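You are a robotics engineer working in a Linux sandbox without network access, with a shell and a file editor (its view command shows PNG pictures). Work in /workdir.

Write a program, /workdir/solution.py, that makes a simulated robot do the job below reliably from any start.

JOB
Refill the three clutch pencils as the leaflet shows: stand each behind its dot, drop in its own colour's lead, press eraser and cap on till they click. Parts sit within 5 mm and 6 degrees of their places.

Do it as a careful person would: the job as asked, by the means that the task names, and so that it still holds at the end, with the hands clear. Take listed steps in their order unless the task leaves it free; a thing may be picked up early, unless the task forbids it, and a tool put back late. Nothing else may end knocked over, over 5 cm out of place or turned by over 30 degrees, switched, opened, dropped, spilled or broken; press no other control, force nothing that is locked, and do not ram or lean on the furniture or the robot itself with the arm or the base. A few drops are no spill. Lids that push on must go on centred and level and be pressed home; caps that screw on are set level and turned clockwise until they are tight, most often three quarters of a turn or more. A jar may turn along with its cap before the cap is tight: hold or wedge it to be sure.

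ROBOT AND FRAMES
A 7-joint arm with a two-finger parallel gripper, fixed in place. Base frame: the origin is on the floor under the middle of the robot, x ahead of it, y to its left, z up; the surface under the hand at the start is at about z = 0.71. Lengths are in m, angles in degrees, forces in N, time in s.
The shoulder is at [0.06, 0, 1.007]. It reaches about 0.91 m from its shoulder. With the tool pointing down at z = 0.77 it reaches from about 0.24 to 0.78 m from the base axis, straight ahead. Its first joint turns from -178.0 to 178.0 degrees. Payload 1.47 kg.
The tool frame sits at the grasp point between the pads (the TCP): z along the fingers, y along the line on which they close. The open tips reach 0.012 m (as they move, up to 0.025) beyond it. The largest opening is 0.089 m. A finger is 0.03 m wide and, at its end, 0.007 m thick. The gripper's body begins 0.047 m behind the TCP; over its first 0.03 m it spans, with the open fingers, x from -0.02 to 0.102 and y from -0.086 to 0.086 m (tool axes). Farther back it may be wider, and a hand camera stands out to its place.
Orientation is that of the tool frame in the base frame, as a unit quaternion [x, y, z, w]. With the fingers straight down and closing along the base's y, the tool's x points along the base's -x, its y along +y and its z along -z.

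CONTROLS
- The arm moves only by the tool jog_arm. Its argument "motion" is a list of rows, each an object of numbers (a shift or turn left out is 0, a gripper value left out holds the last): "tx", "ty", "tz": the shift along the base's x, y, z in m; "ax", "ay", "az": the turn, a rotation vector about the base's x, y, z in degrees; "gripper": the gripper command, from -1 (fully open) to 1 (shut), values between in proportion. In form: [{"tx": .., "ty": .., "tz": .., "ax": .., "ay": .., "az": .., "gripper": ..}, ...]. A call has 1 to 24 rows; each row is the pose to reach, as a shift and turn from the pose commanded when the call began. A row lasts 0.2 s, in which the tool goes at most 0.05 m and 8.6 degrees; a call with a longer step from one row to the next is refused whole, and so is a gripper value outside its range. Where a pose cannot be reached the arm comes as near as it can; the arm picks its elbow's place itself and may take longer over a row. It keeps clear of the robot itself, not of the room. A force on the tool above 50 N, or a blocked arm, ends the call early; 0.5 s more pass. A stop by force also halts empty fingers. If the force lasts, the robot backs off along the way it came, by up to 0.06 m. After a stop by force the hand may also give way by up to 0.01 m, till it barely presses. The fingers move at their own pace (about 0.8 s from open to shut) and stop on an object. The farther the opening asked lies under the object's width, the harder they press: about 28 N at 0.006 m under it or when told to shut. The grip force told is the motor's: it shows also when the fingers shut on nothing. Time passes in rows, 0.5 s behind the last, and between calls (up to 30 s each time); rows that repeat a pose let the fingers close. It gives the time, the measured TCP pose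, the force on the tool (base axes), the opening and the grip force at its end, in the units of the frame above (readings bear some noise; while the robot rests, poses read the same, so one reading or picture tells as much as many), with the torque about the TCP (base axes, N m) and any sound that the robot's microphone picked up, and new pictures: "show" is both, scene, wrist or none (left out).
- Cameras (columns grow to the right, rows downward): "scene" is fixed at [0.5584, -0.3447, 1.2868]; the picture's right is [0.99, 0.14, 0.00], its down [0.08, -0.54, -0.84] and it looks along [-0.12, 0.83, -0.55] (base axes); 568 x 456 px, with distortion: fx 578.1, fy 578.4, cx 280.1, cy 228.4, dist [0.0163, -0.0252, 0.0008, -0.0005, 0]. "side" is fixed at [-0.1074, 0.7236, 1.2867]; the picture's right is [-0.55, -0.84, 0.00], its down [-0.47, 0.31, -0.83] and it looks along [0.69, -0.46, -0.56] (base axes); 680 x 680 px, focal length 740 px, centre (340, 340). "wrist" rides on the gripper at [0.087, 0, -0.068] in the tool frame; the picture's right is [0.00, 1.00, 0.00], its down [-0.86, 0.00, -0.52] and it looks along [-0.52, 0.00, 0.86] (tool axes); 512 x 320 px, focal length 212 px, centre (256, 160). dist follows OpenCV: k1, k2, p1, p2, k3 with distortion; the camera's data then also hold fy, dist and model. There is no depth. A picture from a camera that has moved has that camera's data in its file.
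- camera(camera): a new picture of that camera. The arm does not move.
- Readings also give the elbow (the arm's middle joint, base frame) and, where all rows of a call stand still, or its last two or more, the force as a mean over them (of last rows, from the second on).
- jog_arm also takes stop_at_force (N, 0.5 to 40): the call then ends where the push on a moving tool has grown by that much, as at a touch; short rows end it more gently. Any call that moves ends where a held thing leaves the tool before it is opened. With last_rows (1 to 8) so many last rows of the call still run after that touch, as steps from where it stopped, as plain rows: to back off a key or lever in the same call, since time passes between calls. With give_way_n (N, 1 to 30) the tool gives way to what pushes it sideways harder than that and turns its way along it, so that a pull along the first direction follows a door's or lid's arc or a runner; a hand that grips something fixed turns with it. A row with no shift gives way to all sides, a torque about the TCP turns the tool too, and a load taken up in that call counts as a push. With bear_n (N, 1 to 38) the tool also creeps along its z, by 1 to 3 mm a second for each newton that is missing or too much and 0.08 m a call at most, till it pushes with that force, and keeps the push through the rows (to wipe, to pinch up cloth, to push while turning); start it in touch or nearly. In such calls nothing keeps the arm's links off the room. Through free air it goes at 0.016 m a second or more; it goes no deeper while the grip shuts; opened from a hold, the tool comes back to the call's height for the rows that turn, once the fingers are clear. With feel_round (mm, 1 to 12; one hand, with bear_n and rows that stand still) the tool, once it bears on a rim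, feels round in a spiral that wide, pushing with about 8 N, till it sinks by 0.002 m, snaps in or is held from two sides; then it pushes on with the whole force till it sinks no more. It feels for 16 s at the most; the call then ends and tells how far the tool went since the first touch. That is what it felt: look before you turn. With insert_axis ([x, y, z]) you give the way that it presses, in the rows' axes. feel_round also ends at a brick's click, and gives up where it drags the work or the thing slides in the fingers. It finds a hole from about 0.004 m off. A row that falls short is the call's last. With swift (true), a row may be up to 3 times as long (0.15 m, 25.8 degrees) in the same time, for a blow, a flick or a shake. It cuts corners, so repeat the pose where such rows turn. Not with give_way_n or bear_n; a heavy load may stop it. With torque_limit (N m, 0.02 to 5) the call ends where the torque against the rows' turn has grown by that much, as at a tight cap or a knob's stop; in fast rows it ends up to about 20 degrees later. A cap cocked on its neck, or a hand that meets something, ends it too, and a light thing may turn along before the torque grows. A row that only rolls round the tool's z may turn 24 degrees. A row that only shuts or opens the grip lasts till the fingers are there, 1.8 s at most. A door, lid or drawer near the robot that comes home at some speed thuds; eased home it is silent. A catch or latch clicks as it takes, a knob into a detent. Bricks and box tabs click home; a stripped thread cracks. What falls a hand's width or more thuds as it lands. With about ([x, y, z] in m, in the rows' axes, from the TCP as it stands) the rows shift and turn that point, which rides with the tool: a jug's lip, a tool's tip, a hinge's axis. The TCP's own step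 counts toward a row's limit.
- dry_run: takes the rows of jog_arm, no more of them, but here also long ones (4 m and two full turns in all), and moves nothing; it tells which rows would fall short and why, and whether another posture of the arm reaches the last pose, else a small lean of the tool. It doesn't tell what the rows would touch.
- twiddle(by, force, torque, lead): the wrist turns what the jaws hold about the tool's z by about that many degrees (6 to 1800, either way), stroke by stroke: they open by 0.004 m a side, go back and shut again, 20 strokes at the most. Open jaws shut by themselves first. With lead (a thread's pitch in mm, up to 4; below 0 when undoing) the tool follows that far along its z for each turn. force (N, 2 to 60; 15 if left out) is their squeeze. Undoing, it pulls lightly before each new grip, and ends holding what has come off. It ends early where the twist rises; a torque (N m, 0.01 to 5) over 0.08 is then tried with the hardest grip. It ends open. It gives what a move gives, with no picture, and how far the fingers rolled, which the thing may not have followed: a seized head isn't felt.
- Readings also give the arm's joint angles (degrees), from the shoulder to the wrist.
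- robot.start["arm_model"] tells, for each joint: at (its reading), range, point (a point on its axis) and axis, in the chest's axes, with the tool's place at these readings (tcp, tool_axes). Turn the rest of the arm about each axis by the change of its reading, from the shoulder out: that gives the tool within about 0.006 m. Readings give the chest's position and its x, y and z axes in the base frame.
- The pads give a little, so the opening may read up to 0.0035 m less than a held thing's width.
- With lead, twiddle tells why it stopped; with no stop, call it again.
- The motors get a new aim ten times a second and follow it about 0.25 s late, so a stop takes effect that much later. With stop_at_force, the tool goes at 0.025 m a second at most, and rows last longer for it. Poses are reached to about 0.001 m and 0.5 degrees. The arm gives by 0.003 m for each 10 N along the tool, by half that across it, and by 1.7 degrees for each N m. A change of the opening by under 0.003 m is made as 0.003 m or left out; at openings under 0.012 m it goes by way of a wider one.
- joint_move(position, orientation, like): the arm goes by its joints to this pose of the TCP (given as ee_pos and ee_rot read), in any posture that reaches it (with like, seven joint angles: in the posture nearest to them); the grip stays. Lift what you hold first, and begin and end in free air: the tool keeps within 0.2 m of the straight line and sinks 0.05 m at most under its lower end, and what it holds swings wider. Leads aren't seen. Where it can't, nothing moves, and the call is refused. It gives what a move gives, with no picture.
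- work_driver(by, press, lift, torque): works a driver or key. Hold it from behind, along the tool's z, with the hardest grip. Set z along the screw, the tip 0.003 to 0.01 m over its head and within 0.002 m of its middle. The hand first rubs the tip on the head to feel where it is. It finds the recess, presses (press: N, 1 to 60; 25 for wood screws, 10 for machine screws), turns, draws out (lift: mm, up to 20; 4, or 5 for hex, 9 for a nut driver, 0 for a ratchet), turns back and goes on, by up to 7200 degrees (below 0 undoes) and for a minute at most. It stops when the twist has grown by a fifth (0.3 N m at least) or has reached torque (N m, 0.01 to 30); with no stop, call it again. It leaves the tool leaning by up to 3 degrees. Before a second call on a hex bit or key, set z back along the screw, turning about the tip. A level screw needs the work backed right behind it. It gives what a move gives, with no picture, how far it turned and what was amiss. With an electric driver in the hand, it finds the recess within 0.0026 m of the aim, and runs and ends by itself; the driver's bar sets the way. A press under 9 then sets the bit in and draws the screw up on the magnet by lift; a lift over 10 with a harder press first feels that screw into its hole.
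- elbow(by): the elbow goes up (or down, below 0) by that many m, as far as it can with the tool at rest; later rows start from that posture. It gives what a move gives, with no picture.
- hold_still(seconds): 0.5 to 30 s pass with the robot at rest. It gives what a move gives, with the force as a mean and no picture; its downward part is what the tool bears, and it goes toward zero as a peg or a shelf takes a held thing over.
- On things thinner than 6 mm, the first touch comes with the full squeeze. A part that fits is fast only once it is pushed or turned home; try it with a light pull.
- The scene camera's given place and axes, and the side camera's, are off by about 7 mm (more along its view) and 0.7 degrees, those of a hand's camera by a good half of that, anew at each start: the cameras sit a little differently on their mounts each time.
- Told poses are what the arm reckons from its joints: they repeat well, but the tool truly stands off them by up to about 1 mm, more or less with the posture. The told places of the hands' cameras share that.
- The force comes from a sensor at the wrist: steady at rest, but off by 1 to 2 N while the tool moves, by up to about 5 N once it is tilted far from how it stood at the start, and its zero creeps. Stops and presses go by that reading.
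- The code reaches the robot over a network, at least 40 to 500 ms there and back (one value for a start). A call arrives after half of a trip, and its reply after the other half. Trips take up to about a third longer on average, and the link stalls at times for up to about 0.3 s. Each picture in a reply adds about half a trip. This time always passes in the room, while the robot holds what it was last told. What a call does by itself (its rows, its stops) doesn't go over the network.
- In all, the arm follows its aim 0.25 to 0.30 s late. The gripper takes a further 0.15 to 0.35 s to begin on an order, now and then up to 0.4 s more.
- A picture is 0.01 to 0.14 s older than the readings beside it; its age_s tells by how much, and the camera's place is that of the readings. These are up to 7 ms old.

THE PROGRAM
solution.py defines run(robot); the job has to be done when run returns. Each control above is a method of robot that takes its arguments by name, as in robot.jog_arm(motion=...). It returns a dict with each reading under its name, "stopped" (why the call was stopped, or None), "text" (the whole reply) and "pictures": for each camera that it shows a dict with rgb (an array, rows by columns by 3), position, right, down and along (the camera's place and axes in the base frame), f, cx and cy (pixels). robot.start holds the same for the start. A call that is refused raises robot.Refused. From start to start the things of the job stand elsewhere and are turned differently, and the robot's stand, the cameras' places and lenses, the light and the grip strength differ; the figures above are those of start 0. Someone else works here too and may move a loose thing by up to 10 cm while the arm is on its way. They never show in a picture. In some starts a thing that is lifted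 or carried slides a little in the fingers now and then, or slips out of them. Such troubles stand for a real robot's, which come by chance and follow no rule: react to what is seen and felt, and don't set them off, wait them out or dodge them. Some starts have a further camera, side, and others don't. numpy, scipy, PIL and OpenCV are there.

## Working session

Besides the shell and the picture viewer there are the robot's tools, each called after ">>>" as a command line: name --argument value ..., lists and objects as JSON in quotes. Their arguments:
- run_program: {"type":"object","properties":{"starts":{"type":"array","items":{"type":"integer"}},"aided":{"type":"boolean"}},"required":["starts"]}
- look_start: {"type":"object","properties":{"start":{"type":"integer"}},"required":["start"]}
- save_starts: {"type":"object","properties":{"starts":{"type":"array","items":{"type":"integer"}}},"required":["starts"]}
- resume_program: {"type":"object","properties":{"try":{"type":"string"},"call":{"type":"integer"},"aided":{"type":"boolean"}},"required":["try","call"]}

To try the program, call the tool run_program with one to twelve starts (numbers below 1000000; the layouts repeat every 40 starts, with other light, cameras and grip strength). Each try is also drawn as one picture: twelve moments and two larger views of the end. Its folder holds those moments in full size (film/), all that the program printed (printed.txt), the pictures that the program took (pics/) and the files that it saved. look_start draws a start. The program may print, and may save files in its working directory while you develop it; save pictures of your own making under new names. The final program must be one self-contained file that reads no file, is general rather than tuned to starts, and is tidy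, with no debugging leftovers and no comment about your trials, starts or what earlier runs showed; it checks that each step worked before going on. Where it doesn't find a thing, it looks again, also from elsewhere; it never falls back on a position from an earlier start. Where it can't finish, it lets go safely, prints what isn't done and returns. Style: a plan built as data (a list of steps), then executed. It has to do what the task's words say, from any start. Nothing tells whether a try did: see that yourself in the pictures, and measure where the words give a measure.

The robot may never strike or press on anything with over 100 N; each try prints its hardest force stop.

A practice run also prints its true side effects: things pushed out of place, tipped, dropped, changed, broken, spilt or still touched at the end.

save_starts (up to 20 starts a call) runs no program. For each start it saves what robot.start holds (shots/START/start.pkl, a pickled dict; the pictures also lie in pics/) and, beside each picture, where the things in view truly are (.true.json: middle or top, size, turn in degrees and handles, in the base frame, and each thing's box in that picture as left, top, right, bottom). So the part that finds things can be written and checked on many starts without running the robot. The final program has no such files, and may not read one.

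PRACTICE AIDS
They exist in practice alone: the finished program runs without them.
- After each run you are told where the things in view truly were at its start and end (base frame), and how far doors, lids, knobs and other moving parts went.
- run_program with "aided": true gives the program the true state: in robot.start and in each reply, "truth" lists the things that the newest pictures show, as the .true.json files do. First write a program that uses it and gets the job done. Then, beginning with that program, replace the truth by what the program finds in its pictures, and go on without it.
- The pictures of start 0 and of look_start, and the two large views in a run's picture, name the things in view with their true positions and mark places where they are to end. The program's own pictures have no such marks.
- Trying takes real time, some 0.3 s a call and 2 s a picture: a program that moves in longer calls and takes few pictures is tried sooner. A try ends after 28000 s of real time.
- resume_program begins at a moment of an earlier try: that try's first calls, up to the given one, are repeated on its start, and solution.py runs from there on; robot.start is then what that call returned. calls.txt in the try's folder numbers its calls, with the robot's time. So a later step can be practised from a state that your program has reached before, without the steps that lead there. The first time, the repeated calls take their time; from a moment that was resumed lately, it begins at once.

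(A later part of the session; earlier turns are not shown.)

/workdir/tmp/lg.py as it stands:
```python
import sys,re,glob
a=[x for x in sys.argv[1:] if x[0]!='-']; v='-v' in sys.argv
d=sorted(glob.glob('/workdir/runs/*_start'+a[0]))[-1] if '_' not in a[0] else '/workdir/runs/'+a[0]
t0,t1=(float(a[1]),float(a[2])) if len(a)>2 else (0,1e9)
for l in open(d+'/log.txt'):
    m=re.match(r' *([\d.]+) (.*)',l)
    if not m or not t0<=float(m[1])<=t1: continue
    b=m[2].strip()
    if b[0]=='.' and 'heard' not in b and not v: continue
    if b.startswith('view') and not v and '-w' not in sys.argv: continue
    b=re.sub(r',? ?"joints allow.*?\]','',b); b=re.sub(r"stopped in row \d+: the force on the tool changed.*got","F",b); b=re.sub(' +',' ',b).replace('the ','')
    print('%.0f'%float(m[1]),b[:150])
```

```bash
cd /workdir; python3 tmp/lg.py 81 0 2000 | grep -v "last look\|setting\|grasp .* fitting" | cut -c1-130 | awk '$1>330'
```

```text
336 gripped pink lead 5.70 [-0.1 0.1 0.5]
350 in hand 0.84 tip [ 0.6 0. -0.9] lean -0.16 hover 12.00
350 pencil 0.39 moved [-1.2 0.4 0.1] top [-0.7 0.1 82. ]
356 tap 0 0 depth 12.11 off [0.5 0.5]
360 released at depth 37.41
363 lead left 0.06
363 STEP drop lead into right pencil cpu 15
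380 gripped green lead 5.30 [ 0.1 -0.7 0.4]
390 in hand 0.86 tip [ 0.8 0.1 -0.1] lean 0.53 hover 12.00
390 pencil 0.39 moved [-0.6 0.9 0. ] top [-0.1 -0.3 82.2]
397 tap 0 0 depth 12.02 off [-0. -0.1]
400 released at depth 37.82
403 lead left 0.07
403 STEP press an eraser into middle pencil cpu 15
426 examine eraser 0.70 [482.9 222.5 723.3] yaw -14 z 1.00 rw 0.00
452 gripped eraser 8.00 [-0.2 0.5 0.1]
465 in hand 0.29 tip [0.5 0.3 1.1] lean 1.37 hover 12.00
465 pencil 0.59 moved [ 0.2 -0.1 -0.3] top [-0. -0.9 81.9]
470 . 237 {, 'heard': 'snap'} [-0.8 0.8 1.2]
470 tap 0 0 depth 5.18 off [ 0.3 -0.1]
472 STEP press an eraser into left pencil cpu 19
498 examine eraser 0.70 [616.3 177.1 714.1] yaw 50 z 0.02 rw 0.00
498 grasp eraser spare lean 0 30.14 [18. 26. -2. 92. 1. 62. 56.]
519 touch 0.20 [-0.5 0. -0.4]
520 gripped eraser 16.00 [-0.4 0.2 -0.1]
523 park at [617.7 26. 735. ]
568 examine eraser 0.78 [618. 14.3 714.4] yaw -176 z -0.03 rw 0.00
589 touch -0.16 [-0.4 0.2 -0.3]
590 gripped eraser 8.00 [-0.4 0.2 -0.4]
604 in hand 0.17 tip [-0.2 -0.9 -0. ] lean 0.02 hover 12.00
604 pencil 0.65 moved [ 0.6 0. -0.2] top [-0.1 0.1 81.7]
610 . 298 {'stopped': "F"} [-1.4 0.1 0.5]
610 tap 0 0 depth 4.33 off [0.4 0.1]
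611 STEP press an eraser into right pencil cpu 22
635 examine eraser 0.68 [490.2 280.1 713.9] yaw 39 z -0.01 rw 0.00
635 grasp eraser spare lean 93 30.77 [ 31. 11. 3. 113. -1. 56. 80.]
657 touch 0.20 [-0. 0. -0.4]
659 gripped eraser 16.40 [ 0.1 0. -0.1]
662 park at [618.3 1.7 735.2]
708 examine eraser 0.73 [618.1 13.3 713.9] yaw 175 z -0.00 rw 0.00
729 touch -0.15 [ 0.1 0. -0.3]
731 gripped eraser 8.00 [ 0.1 -0.1 -0.3]
736 refused it found no way there; nothing moved [ 49.4 -9.6 -67.3 114.6 -111.3 -31.9 124.8] [ 59.8 13.1 -1.3 50.9 -27.9 121.3 -36
736 TROUBLE arm found no way there
736 park at [633.2 -9.9 739.4]
736 refused it found no way there; nothing moved [ 49.4 -9.6 -67.3 114.6 -111.3 -31.9 124.8] [ -0.9 8.1 -0. 134.1 -0. 0.9 0. ]
736 refused it found no way there; nothing moved [ 49.4 -9.6 -67.3 114.6 -111.3 -31.9 124.8] [ 24.2 -10.8 -33.7 124.4 -55.7 -15.5 
736 refused it found no way there; nothing moved [ 49.4 -9.6 -67.3 114.6 -111.3 -31.9 124.8] [ 24.2 -25.8 -33.7 124.4 -55.7 -15.5 
737 refused it found no way there; nothing moved [ 46.1 -18.7 -66.2 114.8 -107.6 -34.9 122.8] [ -0.9 -3.9 -0. 134.1 -0. 0.9 0. ]
738 refused it found no way there; nothing moved [ 46.6 -31.7 -67. 115.6 -106.3 -34.5 121.6] [ -0.9 -16.9 -0. 134.1 -0. 0.9 0. ]
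740 refused it found no way there; nothing moved [ 44.3 -40.9 -69.3 115.8 -100.4 -40.3 118.9] [ -0.9 -31.9 -0. 134.1 -0. 0.9 0. ]
740 tidy: arm found no way there
740 park at [633.2 37.4 739.4]
740 refused it found no way there; nothing moved [ 44.3 -40.9 -69.3 115.8 -100.4 -40.3 118.9] [ 3.8 8.3 -0. 133.9 -0. 1. 0. ]
740 refused it found no way there; nothing moved [ 44.3 -40.9 -69.3 115.8 -100.4 -40.3 118.9] [ 24. -26.3 -34.7 124.8 -50.2 -19.7 
740 refused it found no way there; nothing moved [ 44.3 -40.9 -69.3 115.8 -100.4 -40.3 118.9] [ 24. -41.3 -34.7 124.8 -50.2 -19.7 
742 refused it found no way there; nothing moved [ 42. -48.1 -70.9 116.4 -95.3 -45.2 116.8] [ 3.8 -3.7 -0. 133.9 -0. 1. 0. ]
742 refused it found no way there; nothing moved [ 40.4 -55.9 -73.2 116.4 -91.7 -50.1 116.6] [ 3.8 -16.7 -0. 133.9 -0. 1. 0. ]
744 refused it found no way there; nothing moved [ 38.1 -59.6 -79.3 116.1 -84.5 -60.8 117. ] [ 3.8 -31.7 -0. 133.9 -0. 1. 0. ]
744 tidy: arm found no way there
744 park at [633.2 84.7 739.4]
744 refused it found no way there; nothing moved [ 38.1 -59.6 -79.3 116.1 -84.5 -60.8 117. ] [ 8.4 9.1 -0. 132.8 -0. 1.2 0. ]
746 refused it found no way there; nothing moved [ 24.5 -35.7 -40. 124.8 -40.6 -29.5 56.4] [ 8.4 9.1 -0. 132.8 -0. 1.2 0. ]
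766 STEP press an eraser into right pencil cpu 28
790 examine eraser 0.74 [640.9 85.1 714. ] yaw -173 z -0.02 rw 0.00
811 touch -0.15 [-0.4 0.2 -0.3]
812 gripped eraser 8.00 [-0.5 0.2 -0.3]
825 in hand 0.17 tip [-0. -0.2 -0.3] lean 0.17 hover 12.00
825 pencil 0.80 moved [ 0.2 -0.4 -0.5] top [ 0.1 -0.7 81.7]
831 . 398 {, 'heard': 'snap'} [-0.9 0.8 -0.3]
831 tap 0 0 depth 5.31 off [-0.1 0.6]
832 STEP press cap onto middle pencil cpu 28
856 examine blue cap 0.79 [493.7 158.4 728.1] yaw -117 z -0.00 rw 0.29
856 grasp blue cap spare lean 180 42.02 [ 39. 3. -20. 123. 1. 54. 46.]
879 gripped blue cap 27.90 [-0.4 -0.3 0. ]
882 park at [618.1 8.3 735.8]
884 . 423 {'stopped': 'held thing left tool; commanded pose is now measured one', 'heard': 'thud'} [-1.2 -0.1 0. ]
884 TROUBLE blue cap slipped out of fingers
884 STEP press cap onto middle pencil cpu 32
884 search cap blue 0
903 loose cap blue [('0.73', array([735., -1., 718.]), array([ 0.9, -0.4, -0. ]))]
926 examine blue cap 0.76 [734.4 -0.6 716.1] yaw -23 z 0.01 rw 0.07
926 grasp blue cap spare lean 89 27.91 [-2. 46. 3. 59. -2. 75. 24.]
948 touch 0.10 [-0. 0.4 -0.2]
950 gripped blue cap 13.70 [0.1 0.4 0. ]
953 park at [617.6 13.8 736.1]
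994 examine blue cap 0.77 [618.1 13.6 716.6] yaw -149 z 0.01 rw 0.10
1014 touch -0.19 [-0.2 0.1 -0.5]
1016 gripped blue cap 13.20 [-0.1 0.1 -0.4]
1030 in hand 0.35 tip [ 1.7 -0.1 0.1] lean 5.03 hover 12.00
1030 pencil 0.66 moved [ 0.3 -0.5 -0.4] top [ 0.3 -1.4 81.5]
1034 tap 0 0 depth -10.77 off [-0. -0.2]
1037 tap 1 0 depth -10.99 off [0.7 0.1]
1040 tap -1 0 depth -10.93 off [1.4 2.8]
1043 tap 0 1 depth -10.99 off [3.5 0.8]
1046 tap 0 -1 depth -10.77 off [2.6 2.5]
1050 tap 2 0 depth -10.94 off [ 3.8 -0.1]
1053 tap -2 0 depth -10.94 off [4.5 5.3]
1065 in hand 0.78 tip [-0. -0.6 0.3] lean -1.25 hover 20.00
1065 pencil 0.61 moved [ 2.6 2.5 -0.4] top [ 2.9 1.1 81.1]
1069 tap 0 0 depth -11.50 off [-1.3 -1.7]
1072 tap 1 0 depth -11.48 off [ 0.8 -3.5]
1076 tap -1 0 depth -11.82 off [-1.9 -1.9]
1079 tap 0 1 depth -11.65 off [ 1.4 -1.4]
1082 tap 0 -1 depth -11.48 off [ 0.4 -2.8]
1085 tap 2 0 depth -11.43 off [ 4.6 -2.3]
1088 tap -2 0 depth -11.72 off [-0.4 3.2]
1102 in hand 0.77 tip [0.9 1.1 0.2] lean 1.65 hover 20.00
1102 pencil 0.71 moved [-1.9 3.1 0.1] top [ 0.9 4.2 81.2]
1107 tap 0 0 depth -11.92 off [ 0.7 -1.7]
1110 tap 1 0 depth -11.92 off [-0.6 -0.2]
1113 tap -1 0 depth -12.15 off [ 3.5 -3.1]
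1116 tap 0 1 depth -12.29 off [ 2.3 -1.9]
1120 tap 0 -1 depth -11.89 off [4.1 1.7]
1122 tap 2 0 depth -12.09 off [3. 4.4]
1126 tap -2 0 depth -11.63 off [8.5 1.8]
1127 TROUBLE blue cap doesn't go in
1127 park at [632.7 -9.4 740.3]
1149 STEP press cap onto middle pencil cpu 36
1173 examine blue cap 0.79 [640. -9.6 716.9] yaw 178 z -0.00 rw 0.00
1194 touch -0.15 [ 0. 0.4 -0.5]
1196 gripped blue cap 13.20 [ 0. 0.4 -0.4]
1210 in hand 0.59 tip [ 0.9 0.5 -0. ] lean 0.52 hover 70.00
1210 pencil 0.53 moved [3.1 0.4 0.3] top [ 4. 4.5 81.5]
1217 tap 0 0 depth -10.82 off [0. 0.1]
1220 tap 1 0 depth -10.89 off [-0.6 -1.7]
1224 tap -1 0 depth -10.95 off [0.8 1. ]
1227 tap 0 1 depth -11.10 off [ 2.8 -0.9]
1230 tap 0 -1 depth -10.88 off [1.1 0.8]
1233 tap 2 0 depth -10.88 off [ 3.9 -3.5]
1236 tap -2 0 depth -10.89 off [5.9 1.3]
1245 in hand 0.49 tip [ 0.5 -0.6 0. ] lean 0.36 hover 20.00
1245 pencil 0.68 moved [ 0.7 -1.7 -0.3] top [ 4.7 2.9 81.3]
1250 tap 0 0 depth -11.25 off [-0.6 0.4]
1253 tap 1 0 depth -11.03 off [ 0.1 -0.6]
1256 tap -1 0 depth -11.27 off [-0.8 4.4]
1259 tap 0 1 depth -11.13 off [1.5 3.8]
1262 tap 0 -1 depth -11.16 off [-0.5 3.2]
1265 tap 2 0 depth -10.99 off [2.9 2.4]
1268 tap -2 0 depth -11.07 off [2.2 7.6]
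1281 in hand 0.70 tip [0.7 0.2 0.2] lean 0.55 hover 20.00
1281 pencil 0.79 moved [-0.7 0.9 0. ] top [ 4. 3.8 81.3]
1285 tap 0 0 depth -11.25 off [0.8 0.6]
1288 tap 1 0 depth -11.17 off [1.8 3.3]
1292 tap -1 0 depth -10.87 off [3.5 0.9]
1295 tap 0 1 depth -10.99 off [3.3 2.9]
1298 tap 0 -1 depth -11.17 off [6.7 3. ]
1302 tap 2 0 depth -11.15 off [6.1 5.6]
1305 tap -2 0 depth -11.08 off [6.7 0.5]
1306 TROUBLE blue cap doesn't go in
1306 park at [655. 84.5 740.4]
1308 refused it found no way there; nothing moved [ 25.9 -5.2 11.3 141.5 73.6 36.6 67.5] [ 8.6 13.9 -1. 133.8 -2.3 -13.9 2. ]
1328 STEP press cap onto middle pencil cpu 39
1350 examine blue cap 0.78 [664.6 86.2 716.7] yaw 8 z -0.01 rw 0.00
1371 touch 0.10 [ 0.1 -0.5 -0.6]
1372 gripped blue cap 13.70 [ 0.2 -0.5 -0.5]
1375 TROUBLE blue cap slipped out of fingers
1376 STEP press cap onto middle pencil cpu 39
1376 search cap blue 0
1393 loose cap blue [('0.78', array([765., 140., 717.]), array([ 1. , 0.1, -0. ]))]
1420 examine blue cap 0.83 [764.8 139.7 716.6] yaw 4 z -0.00 rw 0.38
1420 grasp blue cap spare lean 130 28.00 [ 22. 31. -12. 102. -2. 8. 12.]
1424 TROUBLE arm found no way there
1424 STEP press cap onto middle pencil cpu 43
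1457 examine blue cap 0.85 [764.8 139.6 716.9] yaw 5 z -0.02 rw 0.34
1457 grasp blue cap spare lean -116 27.97 [ -18. 43. 41. 83. -44. 43. -148.]
1478 touch 0.20 [-0.3 -0.1 0.2]
1479 gripped blue cap 13.20 [-0.3 -0.2 0.4]
1482 park at [620. 14.1 739.6]
1524 examine blue cap 0.80 [618.9 13.3 716.7] yaw -178 z 0.02 rw 0.00
1544 touch 0.05 [-0.3 -0.9 -0.3]
1545 gripped blue cap 13.20 [-0.4 0.3 -0.1]
1561 in hand 0.48 tip [ 0.6 0.2 -0.6] lean 0.22 hover 20.00
1561 pencil 0.39 moved [-15.2 2.3 -0.3] top [-11.2 6. 81. ]
1567 tap 0 0 depth 4.93 off [0.4 0.1]
1573 tap 1 0 depth 4.83 off [0.7 0.1]
1578 tap -1 0 depth 5.09 off [-0.6 0.1]
1579 press 5 [342.8 376.1 869.5]
1581 press 10 [343.4 375.6 869.2]
1584 press 17 [343.8 376.7 869. ]
1587 press 25 [344.7 378.4 868.6]
1592 press 35 [345.1 382.2 857.2]
1597 press 40 [345.5 383.6 846.5]
1611 press 5 [362.7 371.1 879. ]
1614 press 10 [362.5 370.9 867.1]
1618 press 17 [363.1 372.4 857.7]
1622 press 25 [364.1 376.8 853.2]
1627 press 35 [361. 376.9 818.3]
1632 press 40 [361.6 377.6 818. ]
1632 TROUBLE blue cap doesn't click
1635 STEP press cap onto left pencil cpu 48
1657 examine pink cap 0.87 [512.1 123.8 734.9] yaw -26 z 1.00 rw 0.40
1680 gripped pink cap 14.10 [-0.4 0.1 0.5]
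1685 . 857 {'stopped': 'held thing left tool; commanded pose is now measured one', 'heard': 'thud', 'stops so far': '1, hardest at
1685 TROUBLE pink cap slipped out of fingers
1685 STEP press cap onto left pencil cpu 48
1685 search cap pink 0
1700 loose cap pink [('0.85', array([485., 194., 735.]), array([-0., 0., 1.])), ('0.43', array([327., 368., 773.]), array([-0.4, -
1723 examine pink cap 0.89 [484.8 194.5 734.7] yaw 151 z 1.00 rw 0.40
1746 gripped pink cap 14.10 [-0.4 0.1 0.7]
1759 in hand 0.81 tip [ 0.9 0.3 -0.5] lean 1.28 hover 12.00
1759 pencil 0.45 moved [-2. 0.5 0.3] top [-2.1 0.7 82. ]
1764 tap 0 0 depth 7.70 off [ 0.3 -0.2]
1768 press 5 [320.8 385.5 870.6]
1770 . 899 {'stopped': "F"} [-1.4 -0.2 1.4]
1770 press 10 [320.2 386.1 869.5]
1771 STEP press cap onto right pencil cpu 50
1796 examine green cap 0.85 [448. 187.3 734.6] yaw 51 z 1.00 rw 0.40
1820 gripped green cap 13.20 [-0.4 0.3 -0.1]
1833 in hand 0.78 tip [ 1. 0.2 -0.7] lean 1.96 hover 12.00
1833 pencil 0.47 moved [ 0. 0.1 -0. ] top [ 0.1 -0.6 81.7]
1839 tap 0 0 depth 7.21 off [-0.2 -0.5]
1841 press 5 [414. 343.9 869.6]
1844 . 934 {'stopped': "F"} [-0.7 0.6 1.4]
1844 press 10 [413.2 345.1 868.3]
1847 END cpu 51
```

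```bash
cd /workdir && ls && wc -l src/* && cat src/0_doc.txt src/a_geometry.py src/b_kinematics.py src/c_shapes.py src/d_arm.py
```

```text
build.py
exp
pics
runs
shots
solution.py
src
start0
tmp
      5 src/0_doc.txt
      0 src/__pycache__
    102 src/a_geometry.py
     98 src/b_kinematics.py
    165 src/c_shapes.py
     57 src/d_arm.py
     20 src/devlog.py
    121 src/e_views.py
    233 src/e_vision.py
    198 src/e_world.py
    243 src/f_planner.py
    468 src/g_worker.py
     53 src/h_plan.py
   1763 totalwc: src/__pycache__: Is a directory
```

```bash
cd /workdir && cat src/g_worker.py src/h_plan.py
```

```text
from f_planner import *


# --------------------------------------------------------------------------- moving and looking

class Slipped(Trouble):
    """The part has left the fingers."""


class Mover:
    """Takes the hand, and the part in it, from station to station."""

    def __init__(self, robot):
        self.arm, self.camera, self.scene = Arm(robot), Camera(robot.start), Scene()
        self.planner = Planner(robot.start, self.scene)
        self.held, self.last_seen = None, {}

    @property
    def load(self):
        """The held part, in the world."""
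        return self.held.posed(self.arm.pose.carrying(self.held.pose))

    @property
    def cloud(self):
        return self.planner.cloud(self.arm.opening, self.held)

    def check_hold(self):
        if self.held and self.arm.opening < 2 * MM:
            lost, self.held = self.load, None
            self.last_seen[lost.kind, lost.colour] = lost.middle
            raise Slipped(f"{lost} slipped out of the fingers")

    def move(self, pose, step=0.03, stop_at_force=None):
        stopped = self.arm.move(pose, step, stop_at_force)
        self.check_hold()
        return stopped

    def open(self, opening):
        if self.held or abs(self.arm.opening - opening) > 2 * MM:
            self.held = None
            self.arm.grip(opening)

    def rise(self):
        above = self.planner.above(self.arm.pose, self.cloud)
        if above.pos[2] > self.arm.pose.pos[2] + 0.04:
            self.move(self.arm.pose.shifted(UP * 0.03), 0.01)
        if above.pos[2] > self.arm.pose.pos[2] + 3 * MM:
            self.move(above)

    def give_up(self, station, why):
        self.planner.shunned.append(station.pose)
        raise Trouble(why)

    def travel(self, station):
        """Goes up, and over to the pose above the station."""
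        self.rise()
        for way in self.planner.routes(self.arm.joints, station.posture, self.cloud):
            poses = self.planner.kinematics.forward(np.array(way))[2][:-1] + [station.above]
            arrived = all(self.arm.swing(pose, posture) for pose, posture in zip(poses, way))
            self.check_hold()
            if arrived and length(self.arm.pose.pos - station.above.pos) < 0.01:
                return
        self.give_up(station, "the arm found no way there")

    def lower(self, station, pose, step=0.03):
        """Goes through free air to a pose near the station."""
        if length(pose.pos - self.arm.pose.pos) > MM:
            self.move(pose, step, 8)
        if length(pose.pos - self.arm.pose.pos) > 2.5 * MM:
            log("  short by", (pose.pos - self.arm.pose.pos) * 1000)  # dev
            self.give_up(station, "the hand met something or fell short")

    def shoot(self):
        rgb = self.arm.picture()
        self.check_hold()
        view = View(self.camera, rgb, self.arm.pose, self.arm.opening, self.held)
        dump(sys._getframe(1).f_code.co_name, view, self.scene.things, self.held)  # dev
        return view

    def shoot_from(self, stations):
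        """Pictures from those of the stations that the hand gets to."""
        views = []
        for station in filter(None, stations):
            try:
                self.travel(station)
                self.open(WIDE_OPEN)
                self.lower(station, station.pose)
                views.append(self.shoot())
            except Trouble:
                log("  no view:", sys.exc_info()[1])  # dev
                self.rise()
        return views

    def look(self, target, distance, angles, floor=0.02):
        """Pictures of the target from about those bearings (0 is from beyond it) and elevations."""
        outward = self.planner.outward(target)
        return self.shoot_from(self.planner.viewpoint(self.camera.mount, target, outward + side, height, distance, floor)
                               for side, height in angles)

    def look_round(self, target, turned=0):
        return self.look(np.r_[target[:2], self.scene.table + 0.03], 0.26,
                         ((110 + turned, 60), (180 + turned, 80), (-110 + turned, 60)), 0.12)

    def sweep(self, bearings, reach=0.45):
        """Pictures from high above the table."""
        foot = self.planner.kinematics.shoulder * [1, 1, 0]
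        poses = [pose_with(self.camera.mount.pos, foot + heading(b) * reach + UP * (self.scene.table + 0.45), hand_axes(b, 40))
                 for b in bearings]
        return self.shoot_from(self.planner.station(pose, WIDE_OPEN)[1] for pose in poses)


# --------------------------------------------------------------------------- finding things

class Finder(Mover):
    """Keeps the scene up to date."""

    SWEEPS = ((45, 75, 15), (60, 30, 0, 90), (105, -15, -45))

    def __init__(self, robot):
        super().__init__(robot)
        self.clearings = []

    def find_fixtures(self):
        """Finds the stand, the leaflet and the rack from above; gives the views."""
        views = []
        for bearings in self.SWEEPS:
            views += self.sweep(bearings)
            found = {kind: bool(views) and self.scene.find_fixture(kind, views) for kind in ("stand", "leaflet", "rack")}
            if all(found.values()):
                break
        if not (found["stand"] and found["rack"]):
            raise Trouble("the stand or the rack isn't to be seen")
        return views

    def survey(self):
        scene = self.scene
        scene.things = []
        sweeps, stand = self.find_fixtures(), scene.get("stand")
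        close = self.look(stand.at(0.056), 0.2, ((180, 60), (110, 55), (40, 70), (0, 90), (-40, 70), (-110, 55)), 0.115)
        exact, miss = calibrate(self.camera, sweeps + close, stand)
        log("calibrated", miss, (self.camera.mount.pos - self.camera.told_mount.pos) * 1000, exact.pose.pos * 1000)  # dev
        sweeps, close = ([View(self.camera, v.raw, v.tool, v.opening) for v in views] for views in (sweeps, close))
        stand.pose, scene.table = exact.pose, exact.pose.pos[2]
        if miss > 0.6 or not scene.read_dots(close):
            raise Trouble("the stand's dots aren't clear")
        scene.find_fixture("leaflet", sweeps)
        views = sweeps + self.look_round(scene.get("rack").pose.pos)
        scene.find_fixture("rack", views)
        for colour in COLOURS:
            scene.find_loose("pencil", colour, views)
        scene.add_rest()
        for kind, colour in list(product(("lead", "cap"), COLOURS)) + [("eraser", None)]:
            scene.find_parts(kind, colour, views)
        self.clearings = scene.clearings(views)

    def search(self, kind, colour, effort):
        """Looks anew for a part: where it was last, then all over the table and from other sides."""
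        log("  search", kind, colour, effort)  # dev
        places = [self.last_seen.get((kind, colour), self.scene.get("rack").pose.pos)]
        if effort:
            places += [thing.pose.pos for thing in self.scene.things if thing.kind in ("stand", "rack", "rest")]
        views = self.sweep(self.SWEEPS[min(effort, 2) - 1]) if effort else []
        for place in places:
            views += self.look_round(place, 45 * effort)
        self.scene.find_parts(kind, colour, views)

    def confirm(self, part):
        """Whether a part is there, by close pictures where it is small or out of its holder."""
        if LENGTH[part.kind] > 0.04 and part.middle[2] > self.scene.ground(part.middle) + 0.015:
            return True
        along = bearing(part.axis) - self.planner.outward(part.middle) if part.lying else 0
        sides, height = ((0, 180), 50) if part.kind == "cap" and part.lying else ((90, -90), 70 if part.lying else 50)
        views = self.look(part.middle, 0.12 + LENGTH[part.kind], [(along + side, height) for side in sides])
        return bool(views) and self.scene.examine(part, views)

    def miss(self, part):
        self.last_seen[part.kind, part.colour] = part.middle
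        self.scene.forget(part)

    def locate(self, kind, colour):
        for effort in range(4):
            for part in self.scene.loose(kind, colour):
                if self.confirm(part):
                    return part
                self.miss(part)
            if effort < 3:
                self.search(kind, colour, effort)
        raise Missing(f"no {colour or 'further'} {kind} is to be seen")


class Missing(Trouble):
    """No search has shown the part."""


# --------------------------------------------------------------------------- taking things and laying them down

NUDGED = Slack((2.5, 2.5, 0.3), (1, 1, 5))
STANDING = Slack((0.7, 0.7, 0.5), (2, 2, 0))


def following(pose, old, new):
    """The hand's pose, shifted and turned about the vertical as the part has been."""
    height = (pose.to_world((0, 0, 0.02)) - old.pose.pos) @ old.axis
    spin = turn(UP, bearing(new.axis) - bearing(old.axis)) if old.lying else np.eye(3)
    return Pose(new.at(height) + spin @ (pose.pos - old.at(height)), spin @ pose.rot)


def between_pads(held, opening):
    """The part as the closing fingers have set it: in the middle, and square to them."""
    lengthwise = LENGTH[held.kind] < 0.04 and opening > (LENGTH[held.kind] + 2 * RADIUS[held.kind]) / 2
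    axis = held.axis * ([0, 1, 0] if lengthwise else [1, 0, 1])
    height = LENGTH[held.kind] / 2 if lengthwise else np.clip(((0, 0, 0.02) - held.pose.pos) @ held.axis, 0, LENGTH[held.kind])
    rot = shortest_turn(held.axis, axis) @ held.pose.rot
    return held.posed(pose_with((0, 0, height), held.at(height) * [1, 0, 1], rot))


class Handler(Finder):
    """Picks parts up, by way of a clear spot where they lie awkwardly."""

    def last_look(self, part, station):
        """Hovers over the part; gives the pose for taking it as it lies now."""
        hover = station.pose.shifted(UP * 0.03)
        roomy = self.planner.room(hover, self.planner.cloud(0.04), [part]) > 0
        self.open(max(0.04 * roomy, station.opening))
        self.lower(station, hover)
        views, others = [self.shoot()], self.scene.without(part)
        near, share = fit(part, views, others, NUDGED, (6, 4, 3, 2))
        merit = 0.3 * share + 0.7 * likeness(near, views, others)
        log("  last look", share, merit, (near.middle - part.middle) * 1000, wrap(bearing(near.axis) - bearing(part.axis)) * part.lying)  # dev
        if merit < 0.3 or length(near.middle - part.middle) > 5 * MM:
            self.miss(part)
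            raise Trouble(f"{part} isn't where it was")
        pose, part.pose = following(station.pose, part, near), near.pose
        return pose

    def pick(self, part, station):
        self.travel(station)
        pose = self.last_look(part, station)
        self.open(station.opening)
        self.lower(station, pose.shifted(UP * 0.016))
        self.lower(station, pose.shifted(UP * 0.004), 0.002)
        ground = self.scene.ground(part.middle)
        if pose.to_world(self.cloud)[:, 2].min() < ground + 1.2 * MM:
            self.move(pose.shifted(UP * -0.003), MM, 2.5)
            error = pose.to_world(self.cloud)[:, 2].min() - ground + self.arm.pose.pos[2] - pose.pos[2]
            log("  touch", error * 1000, (self.arm.pose.pos - pose.pos) * 1000)  # dev
            if error > 2 * MM:
                self.give_up(station, f"the fingers came down on something beside {part}")
            part.pose = part.pose.shifted(UP * error)
        else:
            self.lower(station, pose, MM)
        self.arm.grip(0.0)
        log("  gripped", part, self.arm.opening * 1000, (self.arm.pose.pos - pose.pos) * 1000)  # dev
        if self.arm.opening < 2 * RADIUS[part.kind] - 3.7 * MM:
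            self.open(station.opening)
            raise Trouble(f"the fingers missed {part}")
        self.held = between_pads(part.posed(self.arm.pose.seeing(part.pose)), self.arm.opening)
        self.scene.forget(part)
        self.rise()

    def park(self):
        """Lays the held part down on bare table."""
        station = self.planner.parking(self.held, self.arm.opening, self.clearings)
        if not station:
            raise Trouble(f"there is no room to lay {self.held} down")
        log("  park at", station.pose.pos * 1000)  # dev
        self.travel(station)
        self.move(station.pose.shifted(UP * 0.008), 0.005, 5)
        if not self.move(station.pose.shifted(UP * -0.006), MM, 2.5):
            self.give_up(station, "there is no table under the hand")
        part = self.load
        self.open(station.opening)
        middle = np.r_[part.middle[:2], self.scene.table + RADIUS[part.kind]]
        self.scene.things.insert(0, part.posed(lying_pose(part.kind, middle, bearing(part.axis))))
        self.rise()

    def fetch(self, kind, colour, seat, ignore):
        """Takes a part so that it can be set in at the seat."""
        for _ in range(3):
            part = self.locate(kind, colour)
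            fitting = self.planner.fitting_grasp(part, seat, ignore)
            station = fitting or self.planner.spare_grasp(part)
            if not station:
                self.scene.things = self.scene.without(part) + [part]
                raise Trouble(f"the fingers have no room at {part}")
            log("  grasp", part, "fitting" if fitting else "spare", "lean %.0f" % upright_lean(part.posed(station.pose.seeing(part.pose))), station.opening * 1000, station.posture.round())  # dev
            self.pick(part, station)
            if fitting and abs(self.held.axis[1]) < 0.5:
                return
            self.park()
        raise Trouble(f"{part} can't be taken the right way round")


# --------------------------------------------------------------------------- putting the pencils together

@dataclass
class Joint:
    """How a part goes in: from what depth on it has entered, how deep it is taken, and how far off it still enters."""
    entered: float
    depth: float
    play: float


JOINTS = {"pencil": Joint(15 * MM, 44 * MM, 5 * MM), "lead": Joint(10 * MM, 38 * MM, 2 * MM),
          "eraser": Joint(3.5 * MM, 6 * MM, 1.2 * MM), "cap": Joint(5 * MM, 14 * MM, 1.5 * MM)}
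# Where to try for the opening, in steps of the play: toward the camera, which sees depth worst, and across.
TRIES = ((0, 0), (1, 0), (-1, 0), (0, 1), (0, -1), (2, 0), (-2, 0))
PRESSES = (5, 10, 17, 25, 35, 40)


class Worker(Handler):
    """Does the steps of the plan."""

    def __init__(self, robot):
        super().__init__(robot)
        self.pencils = {}

    def mouth(self, kind, hole):
        """The middle of the opening that a part of the kind goes into."""
        return self.scene.on_stand(hole, 4) if kind == "pencil" else self.pencils[hole].top

    def seat(self, kind, hole):
        return self.mouth(kind, hole) - UP * JOINTS[kind].depth

    def stack(self, hole):
        """The parts that are already in or on the pencil's place."""
        return [thing for thing in self.scene.fitted if length((thing.middle - self.scene.on_stand(hole, 4))[:2]) < 0.02]

    def aim(self, station, hole):
        """Sets the poses of the held part and of the pencil under it, by pictures from either side."""
        kind, aside = self.held.kind, station.pose.rot[:, 1] * 0.022
        for height in (0.012, 0.02, 0.03, 0.045, 0.07):
            hovers = [station.pose.shifted(UP * (JOINTS[kind].depth + height) + way * aside) for way in (1, 0, -1)]
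            if all(self.planner.room(hover, self.cloud) > 2 * MM for hover in hovers):
                break
        views = []
        for hover in hovers[::2]:
            self.lower(station, hover)
            views.append(self.shoot())
        prior, pads = self.held, self.held.at(((0, 0, 0.02) - self.held.pose.pos) @ self.held.axis)
        frame = np.column_stack([np.cross((0, 1, 0), prior.axis), (0, 1, 0), prior.axis])
        self.held, share = fit(prior, [view.from_tool() for view in views], [], Slack((0.7, 0.4, 2), (0.4, 2.5, 0), frame), pivot=pads)
        log("  in hand", share, "tip", (self.held.pose.pos - prior.pose.pos) @ frame * 1000, "lean", upright_lean(self.held) - upright_lean(prior), "hover", height * 1000)  # dev
        if kind != "pencil":
            pencil, before = self.pencils[hole], self.pencils[hole].top
            near, share = fit(pencil, views, self.scene.without(*self.stack(hole)), STANDING, pivot=pencil.at(0.022))
            pencil.pose = near.pose
            log("  pencil", share, "moved", (pencil.top - before) * 1000, "top", (pencil.top - self.scene.on_stand(hole, 4)) * 1000)  # dev
        self.lower(station, hovers[1])

    def depth(self, hole):
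        return self.mouth(self.held.kind, hole)[2] - self.load.pose.pos[2]

    def tap(self, station, hole):
        """Feels for the opening with the lower end of the held part; tells whether that has gone in."""
        joint, side = JOINTS[self.held.kind], bearing(np.cross(station.pose.rot[:, 1], -UP))
        rot = hand_axes(side, upright_lean(self.held))
        for toward, aside in TRIES:
            spot = self.mouth(self.held.kind, hole) + joint.play * (toward * heading(side) + aside * heading(side + 90))
            pose = pose_with(self.held.pose.pos, spot, rot)
            self.move(pose.shifted(UP * (3 * MM + joint.play)), 0.004, 4)
            self.move(pose.shifted(UP * -(joint.entered + 2 * MM)), MM, 2.5)
            log("  tap", toward, aside, "depth", self.depth(hole) * 1000, "off", (self.load.pose.pos - spot)[:2] * 1000)  # dev
            if self.depth(hole) > joint.entered:
                return True
            self.move(self.arm.pose.shifted(UP * (self.depth(hole) + 3 * MM + joint.play)), 0.004)
        return False

    def enter(self, hole):
        """Brings the lower end of the held part into its opening; gives the station."""
        kind = self.held.kind
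        for _ in range(3):
            station = self.planner.setting(self.held, self.seat(kind, hole), self.stack(hole))[1]
            if not station:
                break
            log("  setting", station.posture.round(), "side %.0f" % bearing(station.pose.rot[:, 0]))  # dev
            self.travel(station)
            self.aim(station, hole)
            if self.tap(station, hole):
                return station
            self.planner.shunned.append(station.pose)
        raise Trouble(f"{self.held} doesn't go in")

    def press(self, clicks):
        """Pushes down ever harder till there has been a further click; tells whether there has."""
        for force in PRESSES:
            if self.arm.clicks > clicks:
                break
            self.move(self.arm.pose.shifted(UP * -(0.008 + force * 0.4 * MM)), MM, force)
            log("  press", force, self.arm.pose.pos * 1000)  # dev
        return self.arm.clicks > clicks

    def push_from_above(self, top):
        """Puts the shut fingertips just over the point."""
        poses = [(0.0, pose_with((0, 0, fingertip(0)), top + UP * 0.004, hand_axes(side, 0))) for side in range(0, 360, 15)]
        stack = [thing for thing in self.scene.things if thing.distance(top[None]) < 0.015]
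        station = cheapest(poses, lambda pose: self.planner.station(pose, 0.0, None, stack))[1]
        if not station:
            raise Trouble("the fingers have no room to press")
        self.travel(station)
        self.open(0.0)
        self.move(station.pose, 0.003, 3)

    def seen_in_place(self, part):
        """The part as pictures show it about where it should stand, or None."""
        views, others = self.look(part.top, 0.17, ((130, 40), (-130, 40))), self.scene.without(part)
        if views:
            near, share = fit(part, views, others, STANDING if part.kind == "pencil" else NUDGED, pivot=part.at(0.022))
            log("  in place?", part, share, likeness(near, views, others), (near.top - part.top) * 1000)  # dev
            if 0.3 * share + 0.7 * likeness(near, views, others) > 0.4:
                return near
        return None

    def add(self, part):
        self.scene.things.append(part)
        self.scene.fitted.append(part)

    def stand_pencil(self, kind, hole):
        colour = self.scene.dots[hole]
        self.fetch(kind, colour, self.seat(kind, hole), [])
        station = self.enter(hole)
        self.move(self.arm.pose.shifted(UP * (self.depth(hole) - JOINTS[kind].depth + 0.004)), 0.003, 5)
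        self.move(self.arm.pose.shifted(UP * -0.008), MM, 3)
        log("  released at depth", self.depth(hole) * 1000)  # dev
        self.open(station.opening)
        pencil = self.seen_in_place(Thing(kind, colour, Pose(self.seat(kind, hole), np.eye(3))))
        if not pencil:
            raise Trouble(f"the {colour} pencil doesn't stand in its hole")
        self.pencils[hole] = pencil
        self.add(pencil)

    def drop_lead(self, kind, hole):
        self.fetch(kind, self.scene.dots[hole], self.seat(kind, hole), self.stack(hole))
        station = self.enter(hole)
        self.move(self.arm.pose.shifted(UP * (self.depth(hole) - JOINTS[kind].depth)), 0.002, 3)
        log("  released at depth", self.depth(hole) * 1000)  # dev
        lead = self.load
        self.open(station.opening)
        self.move(self.arm.pose.shifted(UP * 0.02), 0.01)
        left = likeness(lead, [self.shoot()], self.scene.things)
        log("  lead left", left)  # dev
        if left > 0.5:
            raise Trouble(f"{lead} sticks out of its pencil")

    def press_on(self, kind, hole):
        colour = self.scene.dots[hole] if kind == "cap" else None
        self.fetch(kind, colour, self.seat(kind, hole), self.stack(hole))
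        clicks = self.arm.clicks
        station = self.enter(hole)
        self.press(clicks)
        self.open(station.opening)
        part = Thing(kind, colour, Pose(self.seat(kind, hole), np.eye(3)))
        if self.arm.clicks == clicks:
            self.push_from_above(part.top)
            if not self.press(clicks):
                raise Trouble(f"{part} doesn't click")
        self.add(part)

    def tidy_up(self):
        """Lays down what the hand holds, and takes the hand clear."""
        for _ in range(3):
            try:
                if self.held:
                    self.park()
                return self.rise()
            except Trouble:
                log("  tidy:", sys.exc_info()[1])  # dev
                continue
from g_worker import *


# --------------------------------------------------------------------------- the plan

@dataclass
class Step:
    text: str
    action: object
    kind: str = None
    hole: int = None


# The middle hole comes first, while the hand has room on both sides of it.
HOLES = {1: "middle", 0: "left", 2: "right"}
STAGES = (("stand the {} pencil behind its dot", Worker.stand_pencil, "pencil"),
          ("drop the lead into the {} pencil", Worker.drop_lead, "lead"),
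          ("press an eraser into the {} pencil", Worker.press_on, "eraser"),
          ("press the cap onto the {} pencil", Worker.press_on, "cap"))
PLAN = [Step("find the things", Worker.survey)] + [
    Step(text.format(name), action, kind, hole) for text, action, kind in STAGES for hole, name in HOLES.items()]
ATTEMPTS = 6


def attempt(worker, step):
    """Does a step, again if need be; tells whether it worked."""
    worker.planner.shunned = []
    for _ in range(ATTEMPTS):
        log("STEP", step.text, "cpu %.0f" % time.process_time())  # dev
        try:
            step.action(worker, *((step.kind, step.hole) if step.kind else ()))
            return True
        except Trouble as trouble:
            print(f"{step.text}: {trouble}")
            log("TROUBLE", trouble)  # dev
            worker.tidy_up()
            if isinstance(trouble, Missing):
                break
    return False


def run(robot):
    worker, undone = Worker(robot), []
    try:  # dev
        execute(worker, undone)  # dev
    finally:  # dev
        log("END cpu %.0f" % time.process_time()); save_dump(robot.start, worker.camera)  # dev
def execute(worker, undone):  # dev
    for step in PLAN:
        if any(failed.hole in (None, step.hole) for failed in undone) or not attempt(worker, step):
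            undone.append(step)
    worker.tidy_up()
    print("Not done: " + "; ".join(step.text for step in undone) if undone else "All three pencils are refilled.")
```

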